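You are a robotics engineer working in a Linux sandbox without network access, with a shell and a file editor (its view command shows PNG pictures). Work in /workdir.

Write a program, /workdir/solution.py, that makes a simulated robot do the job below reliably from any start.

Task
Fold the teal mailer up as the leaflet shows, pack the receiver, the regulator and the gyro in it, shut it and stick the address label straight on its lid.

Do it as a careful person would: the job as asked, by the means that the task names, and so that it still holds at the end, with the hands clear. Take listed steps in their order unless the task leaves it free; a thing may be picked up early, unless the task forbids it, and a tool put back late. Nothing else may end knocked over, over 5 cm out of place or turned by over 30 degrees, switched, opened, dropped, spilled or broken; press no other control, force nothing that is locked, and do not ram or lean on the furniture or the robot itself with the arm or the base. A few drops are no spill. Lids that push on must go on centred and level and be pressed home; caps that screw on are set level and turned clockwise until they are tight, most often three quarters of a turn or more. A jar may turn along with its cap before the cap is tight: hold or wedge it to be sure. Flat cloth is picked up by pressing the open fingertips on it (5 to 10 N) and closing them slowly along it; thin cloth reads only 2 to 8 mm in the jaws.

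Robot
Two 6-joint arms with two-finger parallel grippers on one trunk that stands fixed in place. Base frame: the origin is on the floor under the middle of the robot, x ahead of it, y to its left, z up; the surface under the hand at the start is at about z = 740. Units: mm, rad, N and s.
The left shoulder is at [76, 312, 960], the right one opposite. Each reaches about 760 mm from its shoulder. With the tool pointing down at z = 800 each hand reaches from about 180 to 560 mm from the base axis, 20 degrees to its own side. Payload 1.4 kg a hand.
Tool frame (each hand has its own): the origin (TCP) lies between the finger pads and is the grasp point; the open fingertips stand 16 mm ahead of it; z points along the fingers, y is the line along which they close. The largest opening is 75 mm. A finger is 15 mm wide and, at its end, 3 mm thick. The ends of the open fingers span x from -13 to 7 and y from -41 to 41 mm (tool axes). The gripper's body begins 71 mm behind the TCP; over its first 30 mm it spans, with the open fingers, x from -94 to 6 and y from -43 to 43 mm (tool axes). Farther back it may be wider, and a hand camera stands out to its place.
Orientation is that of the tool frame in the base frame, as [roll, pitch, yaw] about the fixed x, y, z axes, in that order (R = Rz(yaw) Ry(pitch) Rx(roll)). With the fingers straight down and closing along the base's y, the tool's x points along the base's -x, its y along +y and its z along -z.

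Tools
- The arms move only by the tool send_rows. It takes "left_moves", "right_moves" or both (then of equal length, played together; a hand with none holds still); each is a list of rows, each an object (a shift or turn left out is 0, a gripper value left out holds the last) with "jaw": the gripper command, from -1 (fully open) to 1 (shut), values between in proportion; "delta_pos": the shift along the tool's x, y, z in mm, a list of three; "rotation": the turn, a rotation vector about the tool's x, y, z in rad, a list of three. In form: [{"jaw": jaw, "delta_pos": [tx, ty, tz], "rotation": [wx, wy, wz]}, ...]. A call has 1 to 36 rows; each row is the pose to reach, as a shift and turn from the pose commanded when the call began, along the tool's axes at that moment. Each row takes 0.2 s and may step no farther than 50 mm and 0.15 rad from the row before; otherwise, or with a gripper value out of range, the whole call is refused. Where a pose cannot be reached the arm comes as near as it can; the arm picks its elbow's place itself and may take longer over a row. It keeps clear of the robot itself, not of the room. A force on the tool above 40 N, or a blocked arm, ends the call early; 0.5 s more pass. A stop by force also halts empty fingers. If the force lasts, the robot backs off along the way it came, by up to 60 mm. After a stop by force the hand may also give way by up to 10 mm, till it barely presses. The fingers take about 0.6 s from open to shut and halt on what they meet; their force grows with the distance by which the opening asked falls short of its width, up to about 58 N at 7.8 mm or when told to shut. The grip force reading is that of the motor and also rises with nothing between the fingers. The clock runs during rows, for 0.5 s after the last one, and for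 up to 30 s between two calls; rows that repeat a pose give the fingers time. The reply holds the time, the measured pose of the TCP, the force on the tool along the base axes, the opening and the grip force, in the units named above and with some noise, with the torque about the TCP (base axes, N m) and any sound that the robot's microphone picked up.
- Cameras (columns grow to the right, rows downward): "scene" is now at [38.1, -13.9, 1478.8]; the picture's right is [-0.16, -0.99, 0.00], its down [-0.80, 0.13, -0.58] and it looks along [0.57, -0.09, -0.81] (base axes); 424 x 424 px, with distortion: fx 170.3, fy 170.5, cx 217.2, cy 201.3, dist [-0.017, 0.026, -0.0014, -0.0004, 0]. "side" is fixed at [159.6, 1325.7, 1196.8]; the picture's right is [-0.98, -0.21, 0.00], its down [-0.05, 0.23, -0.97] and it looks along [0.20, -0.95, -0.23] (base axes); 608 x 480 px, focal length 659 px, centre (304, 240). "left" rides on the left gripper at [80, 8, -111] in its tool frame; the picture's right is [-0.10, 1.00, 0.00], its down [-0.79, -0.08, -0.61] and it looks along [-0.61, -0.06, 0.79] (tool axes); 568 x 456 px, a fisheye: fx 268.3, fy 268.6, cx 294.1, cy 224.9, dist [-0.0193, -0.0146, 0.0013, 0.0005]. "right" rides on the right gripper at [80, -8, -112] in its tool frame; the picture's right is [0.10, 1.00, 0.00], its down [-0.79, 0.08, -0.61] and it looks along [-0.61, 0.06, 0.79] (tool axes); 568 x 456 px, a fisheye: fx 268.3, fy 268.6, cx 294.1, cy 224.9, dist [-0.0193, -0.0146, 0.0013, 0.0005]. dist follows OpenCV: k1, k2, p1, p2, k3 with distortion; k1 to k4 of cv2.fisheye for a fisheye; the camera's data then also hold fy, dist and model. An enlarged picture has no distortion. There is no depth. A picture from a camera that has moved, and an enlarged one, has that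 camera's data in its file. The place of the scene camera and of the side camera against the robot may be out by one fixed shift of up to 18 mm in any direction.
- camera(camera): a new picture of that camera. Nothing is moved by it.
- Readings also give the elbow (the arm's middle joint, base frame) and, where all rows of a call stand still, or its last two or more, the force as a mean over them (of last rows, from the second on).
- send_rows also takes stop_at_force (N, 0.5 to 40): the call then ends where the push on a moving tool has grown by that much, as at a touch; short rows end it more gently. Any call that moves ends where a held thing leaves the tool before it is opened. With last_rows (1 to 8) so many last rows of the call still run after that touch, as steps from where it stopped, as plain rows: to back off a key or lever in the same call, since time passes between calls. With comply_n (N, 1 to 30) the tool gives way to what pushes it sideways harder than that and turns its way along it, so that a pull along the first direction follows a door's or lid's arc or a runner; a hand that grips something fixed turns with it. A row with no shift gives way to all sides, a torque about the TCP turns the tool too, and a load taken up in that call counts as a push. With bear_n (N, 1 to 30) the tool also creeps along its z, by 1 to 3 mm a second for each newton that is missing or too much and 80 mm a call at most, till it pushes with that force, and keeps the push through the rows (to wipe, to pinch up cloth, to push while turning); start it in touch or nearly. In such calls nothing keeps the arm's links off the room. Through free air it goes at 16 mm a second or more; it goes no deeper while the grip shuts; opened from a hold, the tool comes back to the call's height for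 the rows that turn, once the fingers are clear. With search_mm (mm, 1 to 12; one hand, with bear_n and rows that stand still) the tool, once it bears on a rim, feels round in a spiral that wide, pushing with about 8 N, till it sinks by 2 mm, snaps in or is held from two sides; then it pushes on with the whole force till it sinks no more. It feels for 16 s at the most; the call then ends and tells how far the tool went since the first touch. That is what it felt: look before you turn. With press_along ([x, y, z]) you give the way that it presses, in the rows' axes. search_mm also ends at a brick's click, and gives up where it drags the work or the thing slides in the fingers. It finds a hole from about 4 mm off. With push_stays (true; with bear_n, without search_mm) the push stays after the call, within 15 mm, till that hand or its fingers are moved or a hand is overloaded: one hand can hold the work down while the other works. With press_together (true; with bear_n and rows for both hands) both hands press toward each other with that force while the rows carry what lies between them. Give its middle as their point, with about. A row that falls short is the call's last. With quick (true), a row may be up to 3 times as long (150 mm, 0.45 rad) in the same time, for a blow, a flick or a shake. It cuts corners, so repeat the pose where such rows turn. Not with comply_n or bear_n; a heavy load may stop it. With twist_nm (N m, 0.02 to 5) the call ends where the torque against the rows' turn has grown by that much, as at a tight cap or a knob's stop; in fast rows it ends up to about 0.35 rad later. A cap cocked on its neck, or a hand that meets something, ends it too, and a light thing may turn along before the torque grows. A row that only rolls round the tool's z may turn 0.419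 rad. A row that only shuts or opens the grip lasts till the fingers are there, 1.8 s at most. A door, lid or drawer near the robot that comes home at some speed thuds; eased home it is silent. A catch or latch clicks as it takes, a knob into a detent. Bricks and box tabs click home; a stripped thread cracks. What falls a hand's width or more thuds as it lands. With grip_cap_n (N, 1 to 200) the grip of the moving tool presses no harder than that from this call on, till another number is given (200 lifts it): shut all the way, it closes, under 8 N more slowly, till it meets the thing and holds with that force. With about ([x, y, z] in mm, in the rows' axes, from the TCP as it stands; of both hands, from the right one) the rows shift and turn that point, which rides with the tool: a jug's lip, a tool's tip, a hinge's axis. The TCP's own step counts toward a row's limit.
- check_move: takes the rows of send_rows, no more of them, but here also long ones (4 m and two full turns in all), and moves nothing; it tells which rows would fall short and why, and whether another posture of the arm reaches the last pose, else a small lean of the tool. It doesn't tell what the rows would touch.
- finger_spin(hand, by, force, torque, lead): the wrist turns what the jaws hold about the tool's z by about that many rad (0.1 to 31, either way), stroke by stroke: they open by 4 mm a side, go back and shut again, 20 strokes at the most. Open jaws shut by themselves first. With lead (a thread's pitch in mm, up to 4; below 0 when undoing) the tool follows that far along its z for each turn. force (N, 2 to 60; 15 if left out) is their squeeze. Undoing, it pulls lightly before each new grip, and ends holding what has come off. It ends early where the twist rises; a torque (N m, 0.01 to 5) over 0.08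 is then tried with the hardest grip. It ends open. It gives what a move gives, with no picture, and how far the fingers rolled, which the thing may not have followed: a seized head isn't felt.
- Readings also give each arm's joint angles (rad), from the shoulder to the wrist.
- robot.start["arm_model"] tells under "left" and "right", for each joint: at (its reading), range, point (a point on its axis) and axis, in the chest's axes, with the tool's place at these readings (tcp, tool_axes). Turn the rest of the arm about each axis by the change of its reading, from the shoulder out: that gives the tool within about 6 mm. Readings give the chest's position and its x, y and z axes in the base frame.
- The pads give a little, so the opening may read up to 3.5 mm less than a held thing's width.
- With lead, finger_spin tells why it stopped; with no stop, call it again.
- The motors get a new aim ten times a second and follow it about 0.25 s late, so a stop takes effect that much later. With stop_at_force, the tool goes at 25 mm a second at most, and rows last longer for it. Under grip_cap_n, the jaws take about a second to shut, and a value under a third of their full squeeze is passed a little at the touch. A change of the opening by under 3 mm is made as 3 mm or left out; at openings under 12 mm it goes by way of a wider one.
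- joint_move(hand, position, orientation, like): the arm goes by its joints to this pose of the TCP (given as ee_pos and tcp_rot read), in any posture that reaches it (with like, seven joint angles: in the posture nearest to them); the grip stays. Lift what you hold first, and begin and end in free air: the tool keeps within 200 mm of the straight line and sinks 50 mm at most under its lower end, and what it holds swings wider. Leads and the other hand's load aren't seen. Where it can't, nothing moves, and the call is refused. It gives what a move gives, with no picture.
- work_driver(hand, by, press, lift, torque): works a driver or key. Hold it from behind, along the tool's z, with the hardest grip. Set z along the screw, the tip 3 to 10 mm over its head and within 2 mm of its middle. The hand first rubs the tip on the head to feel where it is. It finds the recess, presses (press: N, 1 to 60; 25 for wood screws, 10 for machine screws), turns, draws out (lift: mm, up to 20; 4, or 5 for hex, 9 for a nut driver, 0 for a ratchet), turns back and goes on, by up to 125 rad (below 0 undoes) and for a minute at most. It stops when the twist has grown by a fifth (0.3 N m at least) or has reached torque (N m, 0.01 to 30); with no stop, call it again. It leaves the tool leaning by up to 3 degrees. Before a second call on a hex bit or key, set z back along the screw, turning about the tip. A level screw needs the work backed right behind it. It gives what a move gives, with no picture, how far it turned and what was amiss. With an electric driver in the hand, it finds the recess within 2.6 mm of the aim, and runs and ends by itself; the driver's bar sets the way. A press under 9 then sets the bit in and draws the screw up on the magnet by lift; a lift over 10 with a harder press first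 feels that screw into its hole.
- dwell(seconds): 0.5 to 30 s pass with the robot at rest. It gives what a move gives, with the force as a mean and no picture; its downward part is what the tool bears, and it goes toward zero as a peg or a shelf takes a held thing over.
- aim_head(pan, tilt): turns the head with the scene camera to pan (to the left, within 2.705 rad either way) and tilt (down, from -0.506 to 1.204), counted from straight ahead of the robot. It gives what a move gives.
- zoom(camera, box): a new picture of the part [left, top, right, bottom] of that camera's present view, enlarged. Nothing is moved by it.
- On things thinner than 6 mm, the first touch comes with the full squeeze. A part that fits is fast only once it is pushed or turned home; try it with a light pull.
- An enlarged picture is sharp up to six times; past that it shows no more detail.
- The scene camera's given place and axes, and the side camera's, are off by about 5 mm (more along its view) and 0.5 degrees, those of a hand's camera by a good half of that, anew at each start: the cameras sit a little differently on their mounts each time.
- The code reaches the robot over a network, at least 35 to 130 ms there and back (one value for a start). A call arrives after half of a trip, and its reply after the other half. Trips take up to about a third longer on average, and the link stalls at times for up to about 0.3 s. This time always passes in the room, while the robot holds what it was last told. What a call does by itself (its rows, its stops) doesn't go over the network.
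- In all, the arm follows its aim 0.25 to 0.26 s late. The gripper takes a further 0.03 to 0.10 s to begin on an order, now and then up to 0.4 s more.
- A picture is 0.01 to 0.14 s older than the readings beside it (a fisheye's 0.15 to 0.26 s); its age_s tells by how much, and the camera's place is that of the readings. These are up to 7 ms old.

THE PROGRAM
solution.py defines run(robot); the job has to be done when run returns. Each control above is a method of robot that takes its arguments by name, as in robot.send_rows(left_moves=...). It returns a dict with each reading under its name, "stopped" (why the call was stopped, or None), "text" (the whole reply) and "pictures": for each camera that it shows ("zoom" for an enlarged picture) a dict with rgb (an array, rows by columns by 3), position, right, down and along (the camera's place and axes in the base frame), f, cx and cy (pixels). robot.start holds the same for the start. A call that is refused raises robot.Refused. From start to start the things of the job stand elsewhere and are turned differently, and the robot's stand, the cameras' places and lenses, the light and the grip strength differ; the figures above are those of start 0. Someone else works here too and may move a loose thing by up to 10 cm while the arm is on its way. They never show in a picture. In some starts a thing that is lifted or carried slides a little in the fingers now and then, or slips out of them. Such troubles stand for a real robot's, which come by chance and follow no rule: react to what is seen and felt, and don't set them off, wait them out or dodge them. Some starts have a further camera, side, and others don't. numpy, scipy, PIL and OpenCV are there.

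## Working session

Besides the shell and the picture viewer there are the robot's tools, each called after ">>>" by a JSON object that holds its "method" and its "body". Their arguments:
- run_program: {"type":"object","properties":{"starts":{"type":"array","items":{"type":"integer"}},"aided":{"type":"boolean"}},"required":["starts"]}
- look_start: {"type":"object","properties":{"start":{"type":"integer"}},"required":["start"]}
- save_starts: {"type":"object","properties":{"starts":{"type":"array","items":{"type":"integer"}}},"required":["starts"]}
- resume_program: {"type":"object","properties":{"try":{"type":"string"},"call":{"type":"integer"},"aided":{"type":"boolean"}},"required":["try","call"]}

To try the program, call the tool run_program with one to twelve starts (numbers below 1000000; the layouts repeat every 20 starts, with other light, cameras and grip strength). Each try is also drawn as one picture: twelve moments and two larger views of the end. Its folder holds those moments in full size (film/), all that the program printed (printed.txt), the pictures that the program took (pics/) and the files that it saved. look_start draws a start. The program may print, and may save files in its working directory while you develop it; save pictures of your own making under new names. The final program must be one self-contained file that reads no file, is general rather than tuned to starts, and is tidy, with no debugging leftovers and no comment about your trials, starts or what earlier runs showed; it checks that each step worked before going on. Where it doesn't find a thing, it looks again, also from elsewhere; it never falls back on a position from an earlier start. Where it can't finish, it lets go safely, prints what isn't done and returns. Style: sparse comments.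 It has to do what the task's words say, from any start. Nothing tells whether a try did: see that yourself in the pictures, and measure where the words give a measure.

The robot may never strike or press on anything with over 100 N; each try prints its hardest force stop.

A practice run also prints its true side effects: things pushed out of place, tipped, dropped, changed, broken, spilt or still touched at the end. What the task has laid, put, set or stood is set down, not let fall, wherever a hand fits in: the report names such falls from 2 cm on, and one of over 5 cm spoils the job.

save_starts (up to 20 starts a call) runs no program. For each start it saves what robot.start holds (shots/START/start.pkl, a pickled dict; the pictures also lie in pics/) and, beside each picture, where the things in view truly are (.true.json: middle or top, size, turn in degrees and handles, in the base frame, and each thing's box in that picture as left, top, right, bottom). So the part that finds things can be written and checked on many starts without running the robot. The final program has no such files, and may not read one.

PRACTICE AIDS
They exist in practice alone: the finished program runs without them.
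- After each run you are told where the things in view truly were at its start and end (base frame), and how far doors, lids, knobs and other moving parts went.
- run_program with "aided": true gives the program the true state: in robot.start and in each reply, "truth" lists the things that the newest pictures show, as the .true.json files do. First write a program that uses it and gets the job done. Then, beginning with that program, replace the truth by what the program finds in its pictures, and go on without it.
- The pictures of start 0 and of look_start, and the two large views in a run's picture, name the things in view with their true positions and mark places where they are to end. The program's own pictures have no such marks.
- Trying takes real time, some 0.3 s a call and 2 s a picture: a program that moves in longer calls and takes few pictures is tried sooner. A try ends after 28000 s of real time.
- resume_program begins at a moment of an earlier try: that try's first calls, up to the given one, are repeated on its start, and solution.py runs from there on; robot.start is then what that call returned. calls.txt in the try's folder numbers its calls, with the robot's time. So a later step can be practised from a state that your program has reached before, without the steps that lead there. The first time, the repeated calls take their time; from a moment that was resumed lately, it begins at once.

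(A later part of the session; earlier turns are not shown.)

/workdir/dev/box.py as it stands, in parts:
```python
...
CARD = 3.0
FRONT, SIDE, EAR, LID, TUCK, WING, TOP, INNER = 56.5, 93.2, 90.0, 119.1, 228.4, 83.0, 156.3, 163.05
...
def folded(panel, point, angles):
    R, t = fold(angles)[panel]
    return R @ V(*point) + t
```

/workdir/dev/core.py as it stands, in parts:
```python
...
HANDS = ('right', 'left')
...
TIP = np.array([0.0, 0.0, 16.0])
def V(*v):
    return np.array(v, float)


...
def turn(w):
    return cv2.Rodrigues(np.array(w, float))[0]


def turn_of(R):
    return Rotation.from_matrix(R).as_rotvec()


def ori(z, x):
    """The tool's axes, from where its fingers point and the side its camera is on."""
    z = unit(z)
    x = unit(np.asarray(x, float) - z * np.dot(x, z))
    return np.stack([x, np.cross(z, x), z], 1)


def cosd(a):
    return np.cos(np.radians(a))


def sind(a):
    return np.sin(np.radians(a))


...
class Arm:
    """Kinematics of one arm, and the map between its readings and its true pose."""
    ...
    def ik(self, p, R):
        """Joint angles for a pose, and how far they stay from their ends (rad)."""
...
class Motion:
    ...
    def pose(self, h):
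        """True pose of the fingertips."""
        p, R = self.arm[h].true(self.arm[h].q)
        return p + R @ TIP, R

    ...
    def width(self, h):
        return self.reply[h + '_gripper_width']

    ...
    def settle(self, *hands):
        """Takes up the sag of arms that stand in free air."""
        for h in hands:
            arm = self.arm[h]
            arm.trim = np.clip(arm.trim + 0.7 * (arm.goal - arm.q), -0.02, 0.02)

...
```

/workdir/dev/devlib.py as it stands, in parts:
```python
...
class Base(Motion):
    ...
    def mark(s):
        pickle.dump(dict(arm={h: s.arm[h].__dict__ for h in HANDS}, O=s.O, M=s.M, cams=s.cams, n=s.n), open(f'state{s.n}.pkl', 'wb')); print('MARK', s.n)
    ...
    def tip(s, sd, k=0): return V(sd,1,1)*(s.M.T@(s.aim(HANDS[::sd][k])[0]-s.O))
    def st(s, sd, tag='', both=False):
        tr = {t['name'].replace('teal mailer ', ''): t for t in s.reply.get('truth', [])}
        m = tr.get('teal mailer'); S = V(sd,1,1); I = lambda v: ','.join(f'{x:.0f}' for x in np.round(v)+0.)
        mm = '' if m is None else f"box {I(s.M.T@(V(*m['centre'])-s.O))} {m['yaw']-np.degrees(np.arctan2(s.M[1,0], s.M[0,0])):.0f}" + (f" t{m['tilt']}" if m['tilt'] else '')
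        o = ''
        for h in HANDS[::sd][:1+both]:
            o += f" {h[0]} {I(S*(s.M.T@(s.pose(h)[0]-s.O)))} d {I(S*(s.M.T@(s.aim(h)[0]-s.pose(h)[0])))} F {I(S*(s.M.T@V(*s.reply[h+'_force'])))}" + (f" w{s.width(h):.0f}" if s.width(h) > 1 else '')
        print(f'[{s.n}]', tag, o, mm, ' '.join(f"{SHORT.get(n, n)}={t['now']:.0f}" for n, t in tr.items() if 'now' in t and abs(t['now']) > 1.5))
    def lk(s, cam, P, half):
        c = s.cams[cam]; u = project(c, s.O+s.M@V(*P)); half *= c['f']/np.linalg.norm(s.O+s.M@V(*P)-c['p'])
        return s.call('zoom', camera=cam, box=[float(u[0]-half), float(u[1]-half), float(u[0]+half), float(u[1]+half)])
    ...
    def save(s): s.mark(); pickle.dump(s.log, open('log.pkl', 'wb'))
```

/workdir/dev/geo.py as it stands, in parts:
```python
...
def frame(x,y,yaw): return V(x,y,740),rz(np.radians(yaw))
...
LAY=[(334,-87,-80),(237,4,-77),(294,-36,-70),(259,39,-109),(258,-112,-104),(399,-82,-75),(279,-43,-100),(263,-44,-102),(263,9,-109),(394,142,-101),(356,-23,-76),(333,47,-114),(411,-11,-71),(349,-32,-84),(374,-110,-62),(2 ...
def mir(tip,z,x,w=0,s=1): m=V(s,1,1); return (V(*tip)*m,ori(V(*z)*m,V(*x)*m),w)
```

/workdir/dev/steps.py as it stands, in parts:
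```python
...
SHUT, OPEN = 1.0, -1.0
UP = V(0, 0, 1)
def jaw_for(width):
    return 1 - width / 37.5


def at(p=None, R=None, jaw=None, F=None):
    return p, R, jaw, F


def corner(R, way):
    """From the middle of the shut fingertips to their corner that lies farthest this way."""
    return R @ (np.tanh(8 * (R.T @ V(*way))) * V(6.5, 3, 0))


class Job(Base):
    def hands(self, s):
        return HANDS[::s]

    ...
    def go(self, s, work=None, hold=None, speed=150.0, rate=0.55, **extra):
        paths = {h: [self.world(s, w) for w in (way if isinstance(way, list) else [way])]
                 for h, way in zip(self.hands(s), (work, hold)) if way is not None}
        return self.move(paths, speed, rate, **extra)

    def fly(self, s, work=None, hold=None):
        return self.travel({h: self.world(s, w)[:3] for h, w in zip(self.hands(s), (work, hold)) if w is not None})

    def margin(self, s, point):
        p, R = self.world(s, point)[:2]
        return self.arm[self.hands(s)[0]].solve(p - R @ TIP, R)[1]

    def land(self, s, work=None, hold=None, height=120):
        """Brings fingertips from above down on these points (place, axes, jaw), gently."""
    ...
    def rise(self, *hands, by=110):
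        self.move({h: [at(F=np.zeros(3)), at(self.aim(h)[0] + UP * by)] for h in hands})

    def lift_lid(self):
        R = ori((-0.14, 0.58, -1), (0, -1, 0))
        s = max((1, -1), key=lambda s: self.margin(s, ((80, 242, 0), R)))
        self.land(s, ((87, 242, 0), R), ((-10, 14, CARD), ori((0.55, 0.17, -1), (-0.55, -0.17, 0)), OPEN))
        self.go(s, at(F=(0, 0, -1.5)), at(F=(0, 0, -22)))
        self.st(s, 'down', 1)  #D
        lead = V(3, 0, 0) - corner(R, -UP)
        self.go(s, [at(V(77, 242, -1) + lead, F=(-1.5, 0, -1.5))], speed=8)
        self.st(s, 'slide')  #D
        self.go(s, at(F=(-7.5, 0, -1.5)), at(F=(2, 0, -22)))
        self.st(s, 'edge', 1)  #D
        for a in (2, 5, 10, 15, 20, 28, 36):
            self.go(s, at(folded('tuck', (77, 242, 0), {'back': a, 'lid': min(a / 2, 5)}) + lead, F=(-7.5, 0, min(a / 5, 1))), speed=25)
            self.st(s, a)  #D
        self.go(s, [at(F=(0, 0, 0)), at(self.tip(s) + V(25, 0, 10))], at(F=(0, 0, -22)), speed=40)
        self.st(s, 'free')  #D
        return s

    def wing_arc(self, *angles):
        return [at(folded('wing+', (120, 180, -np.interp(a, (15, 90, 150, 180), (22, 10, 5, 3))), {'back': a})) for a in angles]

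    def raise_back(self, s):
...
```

```bash
cd /workdir && cat > dev/e.py <<'E'
def run(robot):
    b = Job(robot); s = -1
    b.land(s, hold=((170, -42, CARD), ori((0.9, 0.4, -1), (-0.9, -0.4, 0))))
    b.go(s, hold=at(F=(0, 0, -20)))
    b.mark()
    for tag, z, w in (('C1', (0,0,-1), 0), ('C1b', (-.14,0,-1), 0), ('C2 10', (-.18,0,-1), 50), ('C2 25', (-.47,0,-1), 30), ('C2 45', (-1,0,-1), 20), ('C4', (-.14,.58,-1), 0)):
        R = ori(z, (0,-1,0)); out = R[:,1]*np.sign(R[0,1])
        if w: lead = -out*w/2 + UP*3*abs(out[2])
        else: lead = V(3,0,0) - corner(R, -UP)*V(0,1,1)
        P = V(224, 6, 0) + lead
        b.go(s, at(b.tip(s)*V(1,1,0) + V(0,0,60)) if tag != 'C1' else at(P + V(8,0,100), R, jaw_for(w)))
        b.go(s, [at(P + V(8,0,40), R, jaw_for(w)), at(P + V(8,0,12))]); b.settle(b.hands(s)[0])
        b.go(s, [at(P + V(8,0,-1)), at(F=(0,0,-1.5))], speed=12)
        b.go(s, [at(P + V(0,0,-1), F=(-1.5,0,-1.5))], speed=8)
        o = []
        for F in [(-1.5,-1.5), (-3,-2), (-4.5,-2), (-6,-2)] + [(-6, k) for k in range(-1, 9)]:
            b.go(s, [at(F=(F[0],0,F[1]))]*2)
            h = b.hands(s)[0]; d = V(s,1,1)*(b.M.T@(b.pose(h)[0]-b.O)) - P; f = V(s,1,1)*(b.M.T@V(*b.reply[h+'_force']))
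            o.append(f'{F[0]},{F[1]}:{d[0]:.1f},{d[2]:.1f}({f[0]:.0f},{f[2]:.0f})')
            if d[0] < -14 or d[2] > 10: break
        print(tag, ' '.join(o))
        b.go(s, at(F=(0,0,0)), speed=40)
    b.save()
E
./mk dev/e.py
```

```text
(no output)
```

>>> {"method": "run_program", "body": {"starts": [12], "aided": true}}

```text
start 12: the program ran to its end; ended at 78 s after 55 calls; force stops 0; side effects: ml box left inner is still touched; picture: runs/023_start12/film.png
truly, at the start (base frame, mm): teal mailer middle [411.0, -11.0, 741.0], turned -71.0 degrees; receiver middle [618.0, 360.0, 752.0], turned -156.0 degrees; teal mailer inside top [415.0, -10.0, 743.0], turned -71.0 degrees; regulator middle [584.0, 427.0, 753.0], turned -149.0 degrees; gyro middle [652.0, 294.0, 752.0], turned -147.0 degrees; address label middle [442.0, -373.0, 815.0], turned -59.0 degrees; sunscreen middle [365.0, 585.0, 781.0], turned -100.0 degrees; stopwatch middle [364.0, 666.0, 748.0], turned -75.0 degrees; label feeder middle [483.0, -348.0, 777.0], turned -59.0 degrees; field tray middle [495.0, 630.0, 755.0], turned 0.0 degrees; teal mailer right front ear middle [365.0, -147.0, 741.0], turned to -0.0 degrees (shut 90.0, open 0.0); teal mailer right inner wall middle [473.0, -195.0, 741.0], turned to 0.0 degrees (shut 90.0, open 0.0); teal mailer right wall top middle [462.0, -163.0, 741.0], turned to 0.0 degrees (shut 90.0, open 0.0); teal mailer right outer wall middle [451.0, -129.0, 741.0], turned to -0.0 degrees (shut 90.0, open 0.0); teal mailer front wall middle [328.0, -39.0, 741.0], turned to 0.0 degrees (shut 90.0, open 0.0)
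truly, at the end (base frame, mm): teal mailer middle [372.0, -33.0, 742.0], turned -87.0 degrees; receiver middle [618.0, 360.0, 752.0], turned -156.0 degrees; teal mailer inside top [376.0, -33.0, 743.0], turned -87.0 degrees; regulator middle [584.0, 427.0, 753.0], turned -149.0 degrees; gyro middle [652.0, 294.0, 752.0], turned -147.0 degrees; address label middle [442.0, -373.0, 815.0], turned -59.0 degrees; teal mailer left inner wall middle [360.0, 161.0, 741.0], turned to 0.1 degrees (shut 90.0, open 0.0); teal mailer left wall top middle [362.0, 127.0, 741.0], turned to -0.1 degrees (shut 90.0, open 0.0); teal mailer left outer wall middle [364.0, 92.0, 742.0], turned to 0.0 degrees (shut 90.0, open 0.0); teal mailer left front ear middle [278.0, 77.0, 742.0], turned to 0.0 degrees (shut 90.0, open 0.0); teal mailer left back ear middle [451.0, 87.0, 742.0], turned to 0.0 degrees (shut 90.0, open 0.0); teal mailer front wall middle [284.0, -38.0, 742.0], turned to 0.0 degrees (shut 90.0, open 0.0); teal mailer back wall middle [460.0, -28.0, 742.0], turned to -0.0 degrees (shut 90.0, open 0.0); teal mailer left lid wing middle [540.0, 83.0, 742.0], turned to 0.0 degrees (shut 90.0, open 0.0); teal mailer lid middle [546.0, -22.0, 741.0], turned to 0.0 degrees (shut 90.0, open 0.0); teal mailer right front ear middle [292.0, -153.0, 742.0], turned to -0.0 degrees (shut 90.0, open 0.0)
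truly, parts that move: teal mailer right front ear turns from 90 (shut) to 0 (open) degrees: -0 at the start, -0 to -0 on the way, -0 at the end; teal mailer right inner wall turns from 90 (shut) to 0 (open) degrees: 0 at the start, 0 to 0 on the way, 0 at the end; teal mailer right wall top turns from 90 (shut) to 0 (open) degrees: 0 at the start, 0 to 0 on the way, 0 at the end; teal mailer right outer wall turns from 90 (shut) to 0 (open) degrees: -0 at the start, -0 to -0 on the way, -0 at the end; teal mailer front wall turns from 90 (shut) to 0 (open) degrees: 0 at the start, 0 to 0 on the way, 0 at the end; teal mailer left wall top turns from 90 (shut) to 0 (open) degrees: 0 at the start, -0.6 to 0 on the way, -0.1 at the end; teal mailer left inner wall turns from 90 (shut) to 0 (open) degrees: 0 at the start, 0 to 0.6 on the way, 0.1 at the end; teal mailer left front ear turns from 90 (shut) to 0 (open) degrees: -0 at the start, -0 to -0 on the way, 0 at the end
[4]  ! stopped in row 10 (right hand): the arm was blocked (hand on something outside); the commanded pose is now the measured one
MARK 4
C1 -1.5,-1.5:1.3,-1.7(2,2) -3,-2:-1.8,-1.7(5,3) -4.5,-2:-2.3,-1.5(4,2) -6,-2:-8.2,-1.3(3,-0) -6,-1:-18.1,1.6(2,1)
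C1b -1.5,-1.5:-7.8,-0.6(1,1) -3,-2:-14.9,0.6(-1,-0)
C2 10 -1.5,-1.5:-6.3,-1.2(1,1) -3,-2:-12.5,-0.3(2,1) -4.5,-2:-14.7,0.1(0,0)
C2 25 -1.5,-1.5:-4.1,-1.7(2,1) -3,-2:-9.3,0.5(0,1) -4.5,-2:-16.6,3.1(0,1)
C2 45 -1.5,-1.5:-1.9,-1.2(2,3) -3,-2:-4.2,-1.2(-0,1) -4.5,-2:-8.1,0.8(1,0) -6,-2:-12.3,3.6(-1,-0) -6,-1:-13.5,5.7(-0,-1) -6,0:-15.5,10.0(0,-1)
C4 -1.5,-1.5:-8.8,-0.6(1,0) -3,-2:-15.8,1.0(0,0)
MARK 55
```

```bash
cd /workdir && cat > dev/lag.py <<'E'
import sys,pickle,glob; sys.path.insert(0,'/workdir/dev')
from core import *
np.set_printoptions(precision=1,suppress=True,linewidth=200)
run=glob.glob(f'/workdir/runs/{int(sys.argv[1]):03d}_*')[0]
L=pickle.load(open(run+'/log.pkl','rb')); st=pickle.load(open(f'/workdir/shots/{int(run.split("start")[1])%20}/start.pkl','rb'))
rd=lambda r,h:(V(*r[h+'_ee_pos']),Rotation.from_euler('xyz',r[h+'_tcp_rot']).as_matrix())
S={h:rd(st,h) for h in HANDS}
for i,(n,k,r) in enumerate(L):
    if n!='send_rows': continue
    o=''
    for h in HANDS:
        if h+'_moves' in k:
            m=k[h+'_moves'][-1]; p,R=S[h]; S[h]=(p+R@V(*m['delta_pos']),R@turn(m['rotation']))
            p,R=rd(r,h); a=Arm(h)
            o+=f" {h[0]} rows{len(k[h+'_moves'])} lag {np.linalg.norm(S[h][0]-p):.0f} {np.linalg.norm(turn_of(R.T@S[h][1])):.2f} dq {np.degrees(a.ik(*S[h])[0]-a.ik(p,R)[0])} F{V(*r[h+'_force'])}"
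            if r['stopped']: S[h]=(p,R)
    if int(sys.argv[2])<=i+1<=int(sys.argv[3]): print(i+1,o,r['stopped'])
E
python3 dev/lag.py 23 3 4; python3 dev/lag.py 22 5 7;  python3 dev/lag.py 21 5 7; python3 dev/lag.py 16 7 12
```

```text
3  r rows7 lag 9 0.02 dq [-0.1  0.9  0.1  0.1  0.  -0.3] F[0.1 0.5 0.7] None
4  r rows10 lag 153 0.46 dq [-0.2  7.8  4.2 14.3  5.2 -0.5] F[-0.1 -0.6 -1.1] stopped in row 10 (right hand): the arm was blocked (hand on something outside); the commanded pose is now the measured one
5  r rows11 lag 100 0.28 dq [-0.   7.6  3.5  3.9  4.8  0.1] F[-2.  -1.  23.7] l rows11 lag 23 0.05 dq [-0.2  1.7  0.5  0.6  0.2 -0.3] F[-3.7  1.2  4.2] None
6  l rows5 lag 16 0.03 dq [ 0.6  1.9 -0.8 -1.1 -1.3  0.7] F[-4.4  3.9  3.9] None
7  r rows3 lag 94 0.25 dq [0.2 7.3 3.5 3.  2.3 0.1] F[-1.5 -3.8 24.5] l rows3 lag 9 0.03 dq [-0.2 -0.1 -0.7 -0.7 -0.5  0.3] F[-0.5  0.4 -0.3] None
5  r rows14 lag 120 0.34 dq [-0.2  8.8  4.6  5.   6.1  0.2] F[-1.2 -0.4 26.8] l rows14 lag 23 0.05 dq [-0.2  1.8  0.4  0.4  0.2 -0.3] F[-2.1 -0.1  3.9] None
6  l rows5 lag 15 0.02 dq [ 0.5  1.8 -0.6 -0.6 -0.5  0.4] F[-2.8  2.6  1.5] None
7  r rows3 lag 122 0.33 dq [ 0.7  9.2  4.6  4.6  3.5 -0.3] F[-1.5 -1.2  3.7] l rows3 lag 52 0.17 dq [ 2.1 -0.4 -1.4 -5.  -5.6  1.9] F[-0.2 -0.9 -0.4] stopped in row 3 (right hand): the force on the tool passed its limit at 40 N (the readings are from after the stop); the commanded pose is now the measured one
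7  r rows5 lag 38 0.14 dq [ 2.1  0.7 -0.8 -0.1 -8.2  2.2] F[ 3.1 -8.9  1.6] None
8  r rows2 lag 40 0.14 dq [ 2.1 -0.7 -0.9  0.4 -8.2  2.2] F[ 2.9 -5.7  0. ] None
9  r rows2 lag 40 0.14 dq [ 2.1 -0.9 -0.5 -0.5 -8.1  2.4] F[ 2.4 -8.4 -0.5] None
10  r rows2 lag 40 0.15 dq [ 2.1 -0.9 -0.5 -0.6 -8.2  2.4] F[ 1.9 -7.  -1.2] None
11  r rows2 lag 37 0.13 dq [ 2.2 -0.3 -0.9 -0.7 -7.3  2.4] F[ 2.9 -7.8  1.2] None
12  r rows2 lag 37 0.13 dq [ 2.  -0.1 -0.3 -2.1 -7.3  2.1] F[ 1.9 -8.3  2.9] None
```

```bash
cd /workdir && sed -i 's/hold=((170, -42, CARD), ori((0.9, 0.4, -1), (-0.9, -0.4, 0))))/hold=((168, -25, CARD), ori((0.62, 0.1, -1), (0, -1, 0))))/; s/at(F=(0, 0, -20))/at(F=(0, 0, -17))/' dev/e.py && ./mk dev/e.py
```

```text
(no output)
```

>>> {"method": "run_program", "body": {"starts": [12], "aided": true}}

```text
start 12: the program ran to its end; ended at 113 s after 89 calls; force stops 0; side effects: ml box left inner is still touched; picture: runs/024_start12/film.png
truly, at the start (base frame, mm): teal mailer middle [411.0, -11.0, 741.0], turned -71.0 degrees; receiver middle [618.0, 360.0, 752.0], turned -156.0 degrees; teal mailer inside top [415.0, -10.0, 743.0], turned -71.0 degrees; regulator middle [584.0, 427.0, 753.0], turned -149.0 degrees; gyro middle [652.0, 294.0, 752.0], turned -147.0 degrees; address label middle [442.0, -373.0, 815.0], turned -59.0 degrees; sunscreen middle [365.0, 585.0, 781.0], turned -100.0 degrees; stopwatch middle [364.0, 666.0, 748.0], turned -75.0 degrees; label feeder middle [483.0, -348.0, 777.0], turned -59.0 degrees; field tray middle [495.0, 630.0, 755.0], turned 0.0 degrees; teal mailer right front ear middle [365.0, -147.0, 741.0], turned to -0.0 degrees (shut 90.0, open 0.0); teal mailer right inner wall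 middle [473.0, -195.0, 741.0], turned to 0.0 degrees (shut 90.0, open 0.0); teal mailer right wall top middle [462.0, -163.0, 741.0], turned to 0.0 degrees (shut 90.0, open 0.0); teal mailer right outer wall middle [451.0, -129.0, 741.0], turned to -0.0 degrees (shut 90.0, open 0.0); teal mailer front wall middle [328.0, -39.0, 741.0], turned to 0.0 degrees (shut 90.0, open 0.0)
truly, at the end (base frame, mm): teal mailer middle [400.0, -20.0, 742.0], turned -76.0 degrees; receiver middle [618.0, 360.0, 752.0], turned -156.0 degrees; teal mailer inside top [404.0, -19.0, 743.0], turned -76.0 degrees; regulator middle [584.0, 427.0, 753.0], turned -149.0 degrees; gyro middle [652.0, 294.0, 752.0], turned -147.0 degrees; address label middle [442.0, -373.0, 815.0], turned -59.0 degrees; teal mailer left wall top middle [362.0, 135.0, 741.0], turned to -0.8 degrees (shut 90.0, open 0.0); teal mailer left inner wall middle [353.0, 168.0, 741.0], turned to 1.0 degrees (shut 90.0, open 0.0); teal mailer left outer wall middle [370.0, 101.0, 742.0], turned to -0.0 degrees (shut 90.0, open 0.0); teal mailer left front ear middle [288.0, 71.0, 742.0], turned to -0.0 degrees (shut 90.0, open 0.0); teal mailer left back ear middle [457.0, 112.0, 742.0], turned to -0.0 degrees (shut 90.0, open 0.0); teal mailer front wall middle [315.0, -41.0, 742.0], turned to 0.0 degrees (shut 90.0, open 0.0); teal mailer back wall middle [486.0, 1.0, 742.0], turned to -0.1 degrees (shut 90.0, open 0.0); teal mailer left lid wing middle [544.0, 124.0, 742.0], turned to -0.0 degrees (shut 90.0, open 0.0); teal mailer lid middle [569.0, 22.0, 742.0], turned to 0.1 degrees (shut 90.0, open 0.0); teal mailer right front ear middle [344.0, -152.0, 742.0], turned to 0.0 degrees (shut 90.0, open 0.0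)
truly, parts that move: teal mailer right front ear turns from 90 (shut) to 0 (open) degrees: -0 at the start, -0 to -0 on the way, 0 at the end; teal mailer right inner wall turns from 90 (shut) to 0 (open) degrees: 0 at the start, 0 to 0 on the way, 0 at the end; teal mailer right wall top turns from 90 (shut) to 0 (open) degrees: 0 at the start, 0 to 0 on the way, 0 at the end; teal mailer right outer wall turns from 90 (shut) to 0 (open) degrees: -0 at the start, -0 to -0 on the way, -0 at the end; teal mailer front wall turns from 90 (shut) to 0 (open) degrees: 0 at the start, 0 to 0.1 on the way, 0 at the end; teal mailer left wall top turns from 90 (shut) to 0 (open) degrees: 0 at the start, -0.9 to 0 on the way, -0.8 at the end; teal mailer left inner wall turns from 90 (shut) to 0 (open) degrees: 0 at the start, 0 to 7.6 on the way, 1 at the end; teal mailer left outer wall turns from 90 (shut) to 0 (open) degrees: -0 at the start, -0.1 to -0 on the way, -0 at the end
MARK 4
C1 -1.5,-1.5:-1.0,-1.4(3,2) -3,-2:-1.6,-1.4(4,2) -4.5,-2:-2.1,-1.3(4,1) -6,-2:-2.6,-1.2(5,0) -6,-1:-2.8,-1.0(5,-2) -6,0:-2.7,-0.7(6,-3) -6,1:-2.7,0.1(3,-2) -6,2:-2.8,0.4(5,-3) -6,3:-3.8,2.3(5,-2) -6,4:-4.0,3.2(4,-4) -6,5:-4.2,4.9(5,-3) -6,6:-4.4,6.4(4,-4) -6,7:-29.9,14.5(0,-2)
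C1b -1.5,-1.5:-3.5,-2.0(1,1) -3,-2:-4.0,-1.9(3,2) -4.5,-2:-4.4,-1.9(5,1) -6,-2:-4.6,-1.8(5,-1) -6,-1:-5.1,-1.1(4,-1) -6,0:-5.3,-0.9(6,-2) -6,1:-5.5,-0.3(4,-3) -6,2:-5.5,-0.3(4,-3) -6,3:-5.8,-0.0(4,-2) -6,4:-5.9,1.5(5,-3) -6,5:-6.7,3.1(4,-3) -6,6:-7.0,4.4(5,-4) -6,7:-31.7,14.0(-0,-2)
C2 10 -1.5,-1.5:-4.7,-0.7(1,1) -3,-2:-5.2,-0.9(2,2) -4.5,-2:-6.2,-0.4(3,2) -6,-2:-6.7,-0.3(4,-0) -6,-1:-6.9,-0.2(4,-3) -6,0:-6.9,-0.2(4,-2) -6,1:-7.0,0.3(4,-4) -6,2:-7.0,1.6(5,-3) -6,3:-7.3,3.0(5,-4) -6,4:-7.6,3.8(4,-4) -6,5:-7.7,4.8(5,-4) -6,6:-12.1,8.3(5,-3) -6,7:-13.0,9.9(5,-3) -6,8:-13.7,11.3(7,-4)
C2 25 -1.5,-1.5:-3.8,-1.4(2,2) -3,-2:-6.0,-1.3(2,3) -4.5,-2:-6.4,-1.1(3,0) -6,-2:-6.9,-0.8(3,-1) -6,-1:-7.1,0.7(4,-1) -6,0:-20.2,10.9(0,-0)
C2 45 -1.5,-1.5:-2.3,-1.4(0,1) -3,-2:-4.3,-1.0(1,1) -4.5,-2:-6.7,0.4(1,0) -6,-2:-7.4,1.0(1,-0) -6,-1:-10.8,4.5(-1,-1) -6,0:-15.0,12.0(-1,-0)
C4 -1.5,-1.5:-6.4,-0.1(1,-0) -3,-2:-7.6,0.2(2,-1) -4.5,-2:-22.0,5.4(1,-1)
MARK 89
```

```bash
cd /workdir/dev && cat > t8.py <<'E'
from geo import *
def mg(F,s,tip,z,x):
    O,M=F; t,R,w=mir(tip,z,x,0,s); a=Arm(HANDS[::s][0]); q,m=a.ik(O+M@t-M@R@TIP,M@R); return np.degrees(m)
for i,L in enumerate(LAY+[(411,0,-90),(411,100,-90),(380,0,-90)]):
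    F=frame(*L); o=f'{i:2d} {L}'.ljust(24)
    for n,tip,z,x in (('e',(138,196,0),(-.14,0,-1),(0,-1,0)),('e+',(138,196,0),(-.14,.14,-1),(0,-1,0)),('b',(120,212,0),(-.1,-.1,-1),(.94,-.34,0)),('a',(80,240,0),(-.14,0,-1),(0,-1,0)),('a+',(80,240,0),(-.14,.14,-1),(0,-1,0))):
        o+=f' | {n} '+' '.join(f'{mg(F,s,tip,z,x):4.0f}' for s in (1,-1))
    print(o)
E
python3 t8.py
```

```text
 0 (334, -87, -80)       | e  -14   30 | e+   31   45 | b  -28  -25 | a  -57  -43 | a+  -23  -16
 1 (237, 4, -77)         | e   34   57 | e+   50   60 | b   20   44 | a  -11   46 | a+   33   58
 2 (294, -36, -70)       | e  -17   53 | e+   29   64 | b  -32   38 | a  -61   40 | a+  -27   52
 3 (259, 39, -109)       | e   57   25 | e+   62   43 | b   44   10 | a   46  -27 | a+   57   19
 4 (258, -112, -104)     | e   53  -27 | e+   63   17 | b   43  -63 | a   44  -87 | a+   58  -54
 5 (399, -82, -75)       | e  -91  -14 | e+  -55   27 | b -102  -61 | a -136  -80 | a+  -98  -51
 6 (279, -43, -100)      | e   48   12 | e+   61   40 | b   36  -29 | a   36  -53 | a+   50  -21
 7 (263, -44, -102)      | e   52   20 | e+   64   42 | b   40  -22 | a   42  -47 | a+   55  -15
 8 (263, 9, -109)        | e   57   16 | e+   61   40 | b   44  -16 | a   46  -43 | a+   58  -11
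 9 (394, 142, -101)      | e  -47  -68 | e+  -19  -34 | b  -99  -75 | a -118 -108 | a+  -88  -71
10 (356, -23, -76)       | e  -59   34 | e+  -25   49 | b  -79   -8 | a -109  -28 | a+  -73   12
11 (333, 47, -114)       | e   50  -59 | e+   60  -25 | b   33  -70 | a   34 -102 | a+   47  -65
12 (411, -11, -71)       | e -134   18 | e+  -96   41 | b -151  -36 | a -186  -56 | a+ -145  -27
13 (349, -32, -84)       | e  -25   17 | e+   21   41 | b  -48  -32 | a  -76  -54 | a+  -42  -24
14 (374, -110, -62)      | e  -90   44 | e+  -56   53 | b  -90   17 | a -124   -7 | a+  -87   28
15 (257, -3, -98)        | e   50   35 | e+   62   50 | b   37   19 | a   37  -12 | a+   51   32
16 (277, -100, -113)     | e   56  -70 | e+   58  -36 | b   45 -100 | a   47 -129 | a+   60  -92
17 (348, -40, -73)       | e  -56   39 | e+  -22   52 | b  -72   17 | a -103  -13 | a+  -66   28
18 (311, -14, -72)       | e  -33   49 | e+   10   60 | b  -51   33 | a  -81   34 | a+  -46   48
19 (281, 49, -76)        | e  -17   51 | e+   28   63 | b  -45   38 | a  -71   39 | a+  -38   53
20 (411, 0, -90)         | e  -69  -69 | e+  -35  -35 | b -100 -100 | a -129 -129 | a+  -92  -92
21 (411, 100, -90)       | e  -98  -56 | e+  -64  -22 | b -141  -76 | a -168 -106 | a+ -131  -70
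22 (380, 0, -90)         | e  -39  -39 | e+   -7   -7 | b  -70  -70 | a  -97  -97 | a+  -62  -62
```

```bash
cd /workdir && python3 - <<'E'
s=open('dev/steps.py').read()
a=s.index('    def lift_lid('); b=s.index('    def wing_arc(')
s=s[:a]+'''    def pry(self, s, edge, inward, R, push):
        """Stands the shut fingertips on the table beside an edge of the card and pushes against it."""
        inward = V(*inward)
        lead = -corner(R, inward) * V(1, 1, 0)
        start = V(*edge) + lead - 9 * inward
        self.fly(s, at(start + UP * 110, R, SHUT))
        self.go(s, at(start + UP * 12))
        self.settle(self.hands(s)[0])
        self.go(s, [at(start - UP), at(F=-1.5 * UP)], speed=12)
        self.go(s, [at(V(*edge) + lead - UP, F=1.5 * inward - 1.5 * UP)], speed=10)
        self.st(s, 'slide', 1)  #D
        self.go(s, [at(F=f * inward - 2 * UP) for f in np.linspace(2, push, 5)])
        self.st(s, 'edge', 1)  #D
        return lead

    def lift_lid(self, R):
        s = max((1, -1), key=lambda s: self.margin(s, ((138, 196, 0), R)))
        self.land(s, hold=((-10, 14, CARD), ori((0.55, 0.17, -1), (-0.55, -0.17, 0)), OPEN))
        self.go(s, hold=at(F=(0, 0, -21)))
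        lead = self.pry(s, (135.4, 194, 0), (-1, 0, 0), R, 6.5)
        for a in (2, 5, 10, 15, 20, 28, 36):
            self.go(s, at(folded('wing+', (135.4, 194, 0), {'back': a, 'lid': min(a / 2, 4), 'wing+': min(a / 2, 5)}) + lead, F=(-6.5, 0, min(a / 4, 2))), speed=25)
            self.st(s, a)  #D
        self.go(s, [at(F=(0, 0, 0)), at(self.tip(s) + V(25, 0, 10))], speed=40)
        self.st(s, 'free')  #D
        return s

'''+s[b:]
open('dev/steps.py','w').write(s)
E
cat > dev/e.py <<'E'
def run(robot):
    b = Job(robot)
    b.lk('scene', (0,200,0), 150)
    s = b.lift_lid(ori((-0.08, 0.05, -1), (0, -1, 0))); b.mark()
    b.lk('scene', (0,100,0), 250)
    b.raise_back(s); b.mark()
    b.lk('scene', (0,100,0), 250)
    b.save()
E
./mk dev/e.py
```

```text
(no output)
```

>>> {"method": "run_program", "body": {"starts": [12], "aided": true}}

```text
start 12: the program ran to its end; ended at 49 s after 29 calls; force stops 0; side effects: none; picture: runs/025_start12/film.png
truly, at the start (base frame, mm): teal mailer middle [411.0, -11.0, 741.0], turned -71.0 degrees; receiver middle [618.0, 360.0, 752.0], turned -156.0 degrees; teal mailer inside top [415.0, -10.0, 743.0], turned -71.0 degrees; regulator middle [584.0, 427.0, 753.0], turned -149.0 degrees; gyro middle [652.0, 294.0, 752.0], turned -147.0 degrees; address label middle [442.0, -373.0, 815.0], turned -59.0 degrees; sunscreen middle [365.0, 585.0, 781.0], turned -100.0 degrees; stopwatch middle [364.0, 666.0, 748.0], turned -75.0 degrees; label feeder middle [483.0, -348.0, 777.0], turned -59.0 degrees; field tray middle [495.0, 630.0, 755.0], turned 0.0 degrees; teal mailer right front ear middle [365.0, -147.0, 741.0], turned to -0.0 degrees (shut 90.0, open 0.0); teal mailer right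 inner wall middle [473.0, -195.0, 741.0], turned to 0.0 degrees (shut 90.0, open 0.0); teal mailer right wall top middle [462.0, -163.0, 741.0], turned to 0.0 degrees (shut 90.0, open 0.0); teal mailer right outer wall middle [451.0, -129.0, 741.0], turned to -0.0 degrees (shut 90.0, open 0.0); teal mailer front wall middle [328.0, -39.0, 741.0], turned to 0.0 degrees (shut 90.0, open 0.0)
truly, at the end (base frame, mm): teal mailer middle [411.0, -11.0, 741.0], turned -72.0 degrees; receiver middle [618.0, 360.0, 752.0], turned -156.0 degrees; teal mailer inside top [415.0, -10.0, 743.0], turned -72.0 degrees; regulator middle [584.0, 427.0, 753.0], turned -149.0 degrees; gyro middle [652.0, 294.0, 752.0], turned -147.0 degrees; address label middle [442.0, -373.0, 815.0], turned -59.0 degrees; teal mailer back wall middle [494.0, 17.0, 742.0], turned to 0.0 degrees (shut 90.0, open 0.0); teal mailer front wall middle [328.0, -39.0, 742.0], turned to 0.1 degrees (shut 90.0, open 0.0); teal mailer right outer wall middle [450.0, -130.0, 742.0], turned to 0.0 degrees (shut 90.0, open 0.0); teal mailer right back ear middle [529.0, -93.0, 742.0], turned to 0.0 degrees (shut 90.0, open 0.0); teal mailer left outer wall middle [371.0, 108.0, 742.0], turned to 0.0 degrees (shut 90.0, open 0.0); teal mailer right front ear middle [365.0, -148.0, 742.0], turned to 0.0 degrees (shut 90.0, open 0.0); teal mailer left back ear middle [457.0, 125.0, 742.0], turned to 0.0 degrees (shut 90.0, open 0.0); teal mailer right wall top middle [461.0, -163.0, 742.0], turned to -0.0 degrees (shut 90.0, open 0.0); teal mailer left lid wing middle [543.0, 144.0, 742.0], turned to -0.0 degrees (shut 90.0, open 0.0); teal mailer left front ear middle [292.0, 71.0, 742.0], turned to 0.0 degrees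 (shut 90.0, open 0.0)
truly, parts that move: teal mailer right front ear turns from 90 (shut) to 0 (open) degrees: -0 at the start, -0 to -0 on the way, 0 at the end; teal mailer right inner wall turns from 90 (shut) to 0 (open) degrees: 0 at the start, 0 to 0 on the way, 0 at the end; teal mailer right wall top turns from 90 (shut) to 0 (open) degrees: 0 at the start, 0 to 0 on the way, -0 at the end; teal mailer right outer wall turns from 90 (shut) to 0 (open) degrees: -0 at the start, -0 to -0 on the way, 0 at the end; teal mailer front wall turns from 90 (shut) to 0 (open) degrees: 0 at the start, 0 to 0.1 on the way, 0.1 at the end; teal mailer back wall turns from 90 (shut) to 0 (open) degrees: -0 at the start, -0 to 1.7 on the way, 0 at the end; teal mailer right back ear turns from 90 (shut) to 0 (open) degrees: 0 at the start, 0 to 0 on the way, 0 at the end; teal mailer left outer wall turns from 90 (shut) to 0 (open) degrees: -0 at the start, -0 to -0 on the way, 0 at the end
[9] slide  l 130,202,5 d 8,-8,-6 F -1,3,4 r -7,8,1 d 2,7,5 F 1,1,21 w75 box 0,0,1 0 
[10] edge  l 133,193,-4 d 6,2,3 F 3,4,1 r -7,8,1 d 2,7,5 F 0,1,21 w75 box 0,0,1 0 
[11] 2  l 128,200,13 d 11,-6,-6 F 3,4,-1 box 0,0,1 -1 Lw=8 B=2
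[12] 5  l 101,192,28 d 37,1,-11 F -3,3,-2 box 0,0,1 -1 
[13] 10  l 98,190,48 d 40,0,-15 F -3,3,0 box 0,0,1 -1 
[14] 15  l 102,183,56 d 36,4,-11 F 1,-1,0 box 0,0,1 -1 
[15] 20  l 103,182,62 d 35,1,-5 F 0,-1,-1 box 0,0,1 -1 
[16] 28  l 103,173,80 d 35,1,-7 F 1,-2,-1 box 0,0,1 -1 
[17] 36  l 100,167,99 d 38,-4,-10 F -2,3,0 box 0,0,1 -1 
[18] free  l 169,164,95 d -5,-2,4 F -2,2,1 box 0,0,1 -1 
MARK 18
[21] under  l 124,185,4 d -2,-3,5 F 1,-2,1 box 0,0,1 -1 
[22] 30  l 123,176,39 d -3,-2,6 F 0,2,-1 box 0,0,1 -1 
[23] 50  l 124,152,80 d -4,-2,5 F -1,3,-1 box 0,0,1 -1 
[24] 70  l 123,115,108 d -3,-3,5 F -1,3,-1 box 0,0,1 -1 
[25] 90  l 123,71,123 d -3,-3,2 F 0,2,-1 box 0,0,1 -1 
[28] free  l 174,172,172 d -4,-2,3 F 0,0,-1 box 0,0,1 -1 
MARK 28
MARK 29
```

```bash
cd /workdir && python3 dev/lag.py 25 5 14 | cut -c1-220; python3 - <<'E'
import pickle,numpy as np
np.set_printoptions(precision=1,suppress=True,linewidth=200)
L=pickle.load(open('runs/025_start12/log.pkl','rb'))
for i,(n,k,r) in enumerate(L[4:14],5):
    if 'left_ee_pos' in r: print(i,r['clock'],r['left_ee_pos'],np.degrees(r['left_joint angles']),len(k['left_moves']) if 'left_moves' in k else 0)
print(L[8][2]['text'])
E
```

```text
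5  r rows11 lag 98 0.28 dq [-0.1  7.3  3.1  4.7  4.9 -0.4] F[ 1.1  0.2 22.5] None
6  l rows15 lag 6 0.02 dq [-0.4  1.7 -3.7  1.1  0.  -0.1] F[ 1.2 -0.1  0.5] None
7  l rows4 lag 5 0.00 dq [-0.3  2.1 -4.5  2.1  0.  -0.3] F[-5.4  1.   1. ] None
8  l rows7 lag 17 0.02 dq [-0.3  1.3  1.2 -1.6  0.8 -0.2] F[-1.8  1.   4.6] None
9  l rows5 lag 21 0.06 dq [ 0.2  2.7 -1.3  2.  -0.3  0.1] F[3.  0.5 3.6] None
10  l rows5 lag 32 0.11 dq [ 1.5  0.  -1.  -3.5 -4.1  1.1] F[2.7 3.9 1.3] None
11  l rows2 lag 31 0.09 dq [ 1.5  0.7 -3.1 -0.3 -4.4  1.2] F[ 2.4  4.1 -1.2] None
12  l rows3 lag 9 0.02 dq [ 0.1 -0.1 -1.6  0.5 -0.5  0.4] F[ 3.8 -1.8 -1.9] None
13  l rows4 lag 3 0.00 dq [ 0.   0.5 -1.7  1.4 -0.1  0. ] F[ 3.4 -2.1 -0.4] None
14  l rows3 lag 7 0.02 dq [ 0.2 -0.5 -0.5 -0.2 -0.1  0.3] F[-1.2  0.5  0.2] None
5 10.3 [279.9, 570.4, 957.2] [-45.5  23.    0.   82.   74.4  90.5 -45.3] 0
6 14.0 [526.9, 189.3, 841.0] [ 9.8 73.1  0.  20.9 86.7 86.7 27.2] 15
7 15.4 [539.7, 187.9, 762.7] [ 9.7 75.   0.  34.7 69.1 86.6 27.4] 4
8 17.4 [539.8, 191.7, 755.4] [ 9.3 77.9  0.  30.6 71.4 86.8 26.8] 7
9 19.3 [557.4, 179.6, 760.1] [10.2 80.2  0.  24.6 71.1 86.5 27.7] 5
10 20.9 [548.5, 179.0, 752.1] [10.3 82.   0.  23.  73.2 86.1 27.8] 5
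11 21.9 [556.4, 177.1, 768.2] [10.4 79.7  0.  23.6 72.5 86.1 27.8] 2
12 23.4 [557.7, 151.2, 783.3] [11.8 78.8  0.  22.6 72.5 82.  28.6] 3
13 24.8 [556.3, 147.6, 802.9] [12.  75.5  0.  24.7 72.9 81.5 29.1] 4
14 26.0 [549.2, 149.3, 811.0] [12.  74.3  0.  25.6 74.7 81.6 29.1] 3
clock: 19.3
left_ee_pos: [557.4, 179.6, 760.1]
left_tcp_rot: [-3.052, 0.035, -2.836]
left_force: [3.0, 0.5, 3.6]
left_moment: [0.04, -0.01, -0.01]
left_gripper_width: 0.0
left_grip_force: 37.1
left_joint angles: [0.178, 1.4, 0.0, 0.429, 1.241, 1.51, 0.483]
left_elbow: [336.1, 251.1, 1004.9]
right_ee_pos: [421.1, -24.0, 755.0]
right_tcp_rot: [3.091, 0.501, -1.574]
right_force: [0.4, 1.1, 21.0]
right_moment: [0.02, 0.16, 0.14]
right_gripper_width: 74.9
right_grip_force: 0.1
right_joint angles: [0.565, 0.826, 0.0, 1.6, 0.473, 1.124, -0.958]
right_elbow: [241.0, -184.9, 1138.9]
left joints allow a turn about the tool's z of: [0.175, -1.571]
chest position: [-0.3, 0.0, 960.1]
chest axes: [[1.0, 0.0, 0.0004], [0.0, 1.0, 0.0], [-0.0004, 0.0, 1.0]]
head pan, tilt: [-0.035, 0.986]
```

```bash
cd /workdir && python3 - <<'E'
s=open('dev/steps.py').read()
a=s.index('    def pry('); b=s.index('    def wing_arc(')
s=s[:a]+'''    def pry(self, s, edge, inward, R, push, width=0):
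        """Stands a fingertip on the table beside an edge of the card and pushes against it."""
        inward = V(*inward)
        lead = R[:, 1] * np.sign(R[:, 1] @ inward) * (width / 2 if width else -3) + UP * 5 * abs(R[2, 0])
        start = V(*edge) + lead - 9 * inward
        self.fly(s, at(start + UP * 110, R, jaw_for(width)))
        self.go(s, at(start + UP * 12))
        self.settle(self.hands(s)[0])
        self.go(s, [at(start - UP), at(F=-1.5 * UP)], speed=12)
        self.st(s, 'table')  #D
        self.go(s, [at(V(*edge) + lead - UP, F=1.5 * inward - 1.5 * UP)], speed=10)
        self.st(s, 'slide')  #D
        self.go(s, [at(F=f * inward - 2 * UP) for f in np.linspace(2, push, 5)])
        self.st(s, 'edge')  #D
        return lead

    def lift_lid(self, lean):
        R = ori((-0.1, lean, -1), (0, -1, 0))
        s = max((1, -1), key=lambda s: self.margin(s, ((105, 180, 0), R)))
        print(s, np.degrees(self.margin(s, ((105, 180, 0), R))))  #D
        self.land(s, hold=((-10, 14, CARD), ori((0.55, 0.17, -1), (-0.55, -0.17, 0)), OPEN))
        self.go(s, hold=at(F=(0, 0, -21)))
        self.mark()  #D
        lead = self.pry(s, (135.4, 180, 0), (-1, 0, 0), R, 7, 60)
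        for a, push in ((5, 7), (10, 7), (15, 7), (22, 6), (30, 5), (40, 3), (52, 1)):
            self.go(s, at(folded('wing+', (135.4, 180, 0), {'wing+': a}) + lead, F=(-push, 0, 1.5 * (a < 35))), speed=20)
            self.st(s, a)  #D
        grip = lambda a: folded('lid', (WING, 182, 24), {'back': a})
        self.go(s, at(grip(0), ori((0, lean, -1), (0, -1, 0)), F=(0, 0, 0)), speed=40)
        self.st(s, 'down')  #D
        self.go(s, [at(jaw=SHUT)] * 2, grip_cap_n=20)
        self.st(s, 'pinch')  #D
        print(self.width(self.hands(s)[0]))  #D
        for a in range(10, 91, 10):
            self.go(s, at(grip(a), ori((0, np.tan(np.radians(10 + a * 0.42)), -1), (0, -1, 0)), F=(0, -2 * sind(a), 2 * cosd(a))), speed=50)
            self.st(s, a)  #D
        self.lk('scene', (0, 100, 50), 250)  #D
        self.go(s, [at(grip(a), ori((0, np.tan(np.radians(10 + a * 0.42)), -1), (0, -1, 0)), F=(0, 0, 0)) for a in (75, 60, 48)], speed=80)
        self.go(s, [at(jaw=OPEN)] * 2)
        self.go(s, at(self.tip(s) + V(0, -50, 50)))
        self.st(s, 'free')  #D
        return s

'''+s[b:]
open('dev/steps.py','w').write(s)
E
cat > dev/e.py <<'E'
def run(robot):
    b = Job(robot)
    b.lk('scene', (-60,170,0), 100)
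    s = b.lift_lid(0.2); b.mark()
    b.rise(*HANDS)
    b.lk('scene', (0,100,0), 250)
    b.save()
E
./mk dev/e.py
```

```text
(no output)
```

>>> {"method": "run_program", "body": {"starts": [12], "aided": true}}

```text
start 12: the program ran to its end; ended at 53 s after 34 calls; force stops 0; side effects: none; picture: runs/026_start12/film.png
truly, at the start (base frame, mm): teal mailer middle [411.0, -11.0, 741.0], turned -71.0 degrees; receiver middle [618.0, 360.0, 752.0], turned -156.0 degrees; teal mailer inside top [415.0, -10.0, 743.0], turned -71.0 degrees; regulator middle [584.0, 427.0, 753.0], turned -149.0 degrees; gyro middle [652.0, 294.0, 752.0], turned -147.0 degrees; address label middle [442.0, -373.0, 815.0], turned -59.0 degrees; sunscreen middle [365.0, 585.0, 781.0], turned -100.0 degrees; stopwatch middle [364.0, 666.0, 748.0], turned -75.0 degrees; label feeder middle [483.0, -348.0, 777.0], turned -59.0 degrees; field tray middle [495.0, 630.0, 755.0], turned 0.0 degrees; teal mailer right front ear middle [365.0, -147.0, 741.0], turned to -0.0 degrees (shut 90.0, open 0.0); teal mailer right inner wall middle [473.0, -195.0, 741.0], turned to 0.0 degrees (shut 90.0, open 0.0); teal mailer right wall top middle [462.0, -163.0, 741.0], turned to 0.0 degrees (shut 90.0, open 0.0); teal mailer right outer wall middle [451.0, -129.0, 741.0], turned to -0.0 degrees (shut 90.0, open 0.0); teal mailer front wall middle [328.0, -39.0, 741.0], turned to 0.0 degrees (shut 90.0, open 0.0)
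truly, at the end (base frame, mm): teal mailer middle [412.0, -12.0, 741.0], turned -72.0 degrees; receiver middle [618.0, 360.0, 752.0], turned -156.0 degrees; teal mailer inside top [415.0, -11.0, 743.0], turned -72.0 degrees; regulator middle [584.0, 427.0, 753.0], turned -149.0 degrees; gyro middle [652.0, 294.0, 752.0], turned -147.0 degrees; address label middle [442.0, -373.0, 815.0], turned -59.0 degrees; teal mailer back wall middle [496.0, 15.0, 742.0], turned to 0.0 degrees (shut 90.0, open 0.0); teal mailer front wall middle [328.0, -38.0, 742.0], turned to 0.1 degrees (shut 90.0, open 0.0); teal mailer right outer wall middle [450.0, -131.0, 742.0], turned to 0.2 degrees (shut 90.0, open 0.0); teal mailer right back ear middle [529.0, -95.0, 742.0], turned to 0.0 degrees (shut 90.0, open 0.0); teal mailer left outer wall middle [374.0, 107.0, 742.0], turned to 0.0 degrees (shut 90.0, open 0.0); teal mailer right front ear middle [364.0, -148.0, 742.0], turned to 0.0 degrees (shut 90.0, open 0.0); teal mailer left back ear middle [459.0, 124.0, 742.0], turned to 0.0 degrees (shut 90.0, open 0.0); teal mailer right wall top middle [460.0, -164.0, 742.0], turned to -0.0 degrees (shut 90.0, open 0.0); teal mailer left front ear middle [294.0, 71.0, 742.0], turned to 0.0 degrees (shut 90.0, open 0.0); teal mailer lid middle [578.0, 41.0, 742.0], turned to -0.0 degrees (shut 90.0, open 0.0)
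truly, parts that move: teal mailer right front ear turns from 90 (shut) to 0 (open) degrees: -0 at the start, -0 to -0 on the way, 0 at the end; teal mailer right inner wall turns from 90 (shut) to 0 (open) degrees: 0 at the start, 0 to 0 on the way, 0 at the end; teal mailer right wall top turns from 90 (shut) to 0 (open) degrees: 0 at the start, 0 to 0 on the way, -0 at the end; teal mailer right outer wall turns from 90 (shut) to 0 (open) degrees: -0 at the start, -0 to 0.2 on the way, 0.2 at the end; teal mailer front wall turns from 90 (shut) to 0 (open) degrees: 0 at the start, 0 to 0.2 on the way, 0.1 at the end; teal mailer back wall turns from 90 (shut) to 0 (open) degrees: -0 at the start, -0 to 2.9 on the way, 0 at the end; teal mailer right back ear turns from 90 (shut) to 0 (open) degrees: 0 at the start, 0 to 0 on the way, 0 at the end; teal mailer left outer wall turns from 90 (shut) to 0 (open) degrees: -0 at the start, -0 to -0 on the way, 0 at the end
-1 37.08986082581335
MARK 5
[8] table  l 116,176,3 d -1,4,0 F 2,-3,2 w60 box 0,0,1 0 
[9] slide  l 109,176,3 d -3,4,0 F 1,0,2 w60 box 0,0,1 0 
[10] edge  l 100,176,5 d 6,4,-2 F 6,-1,1 w60 box 0,0,1 -1 
[11] 5  l 97,178,11 d 8,2,-3 F 5,0,-2 w60 box 1,0,1 -1 Lw=6
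[12] 10  l 96,178,16 d 9,2,-2 F 5,-1,-1 w60 box 1,0,1 -1 Lw=10
[13] 15  l 95,178,19 d 9,2,-1 F 5,0,-2 w60 box 1,0,1 -1 Lw=13
[14] 22  l 96,178,25 d 7,2,-2 F 3,0,-2 w60 box 1,1,1 -1 Lw=15 B=3
[15] 30  l 71,184,43 d 29,-4,-12 F -2,2,0 w60 box 1,1,1 -1 
[16] 40  l 76,183,45 d 18,-3,-7 F -1,1,0 w60 box 1,1,1 -1 
[17] 52  l 83,182,49 d 4,-2,-3 F 3,-3,0 w60 box 1,1,1 -1 
[18] down  l 99,162,-1 d -16,20,25 F 0,-1,1 w60 box 1,1,1 -1 
[19] pinch  l 95,166,7 d -12,16,17 F 0,0,0 box 1,1,1 -1 
0.0
[20] 10  l 78,184,67 d 5,-8,-22 F -1,1,0 box 1,1,1 -1 
[21] 20  l 86,164,67 d -3,3,-2 F -2,4,-2 box 1,1,1 -1 
[22] 30  l 88,147,82 d -5,7,2 F 0,0,-2 box 1,1,1 -1 
[23] 40  l 83,135,102 d 0,3,-2 F -1,2,0 box 1,1,1 -1 
[24] 50  l 83,116,114 d 0,4,-2 F 1,1,0 box 1,1,1 -1 
[25] 60  l 82,95,123 d 1,5,-1 F -2,1,1 box 1,1,1 -1 
[26] 70  l 83,73,126 d 0,6,1 F -2,2,0 box 1,1,1 -1 
[27] 80  l 82,51,127 d 1,5,2 F -1,1,0 box 1,1,1 -1 
[28] 90  l 82,28,124 d 1,6,3 F -1,0,0 box 1,1,1 -1 
[32] free  l 83,77,163 d 0,-3,-3 F -1,2,0 w75 box 1,1,1 -1 
MARK 32
MARK 34
```

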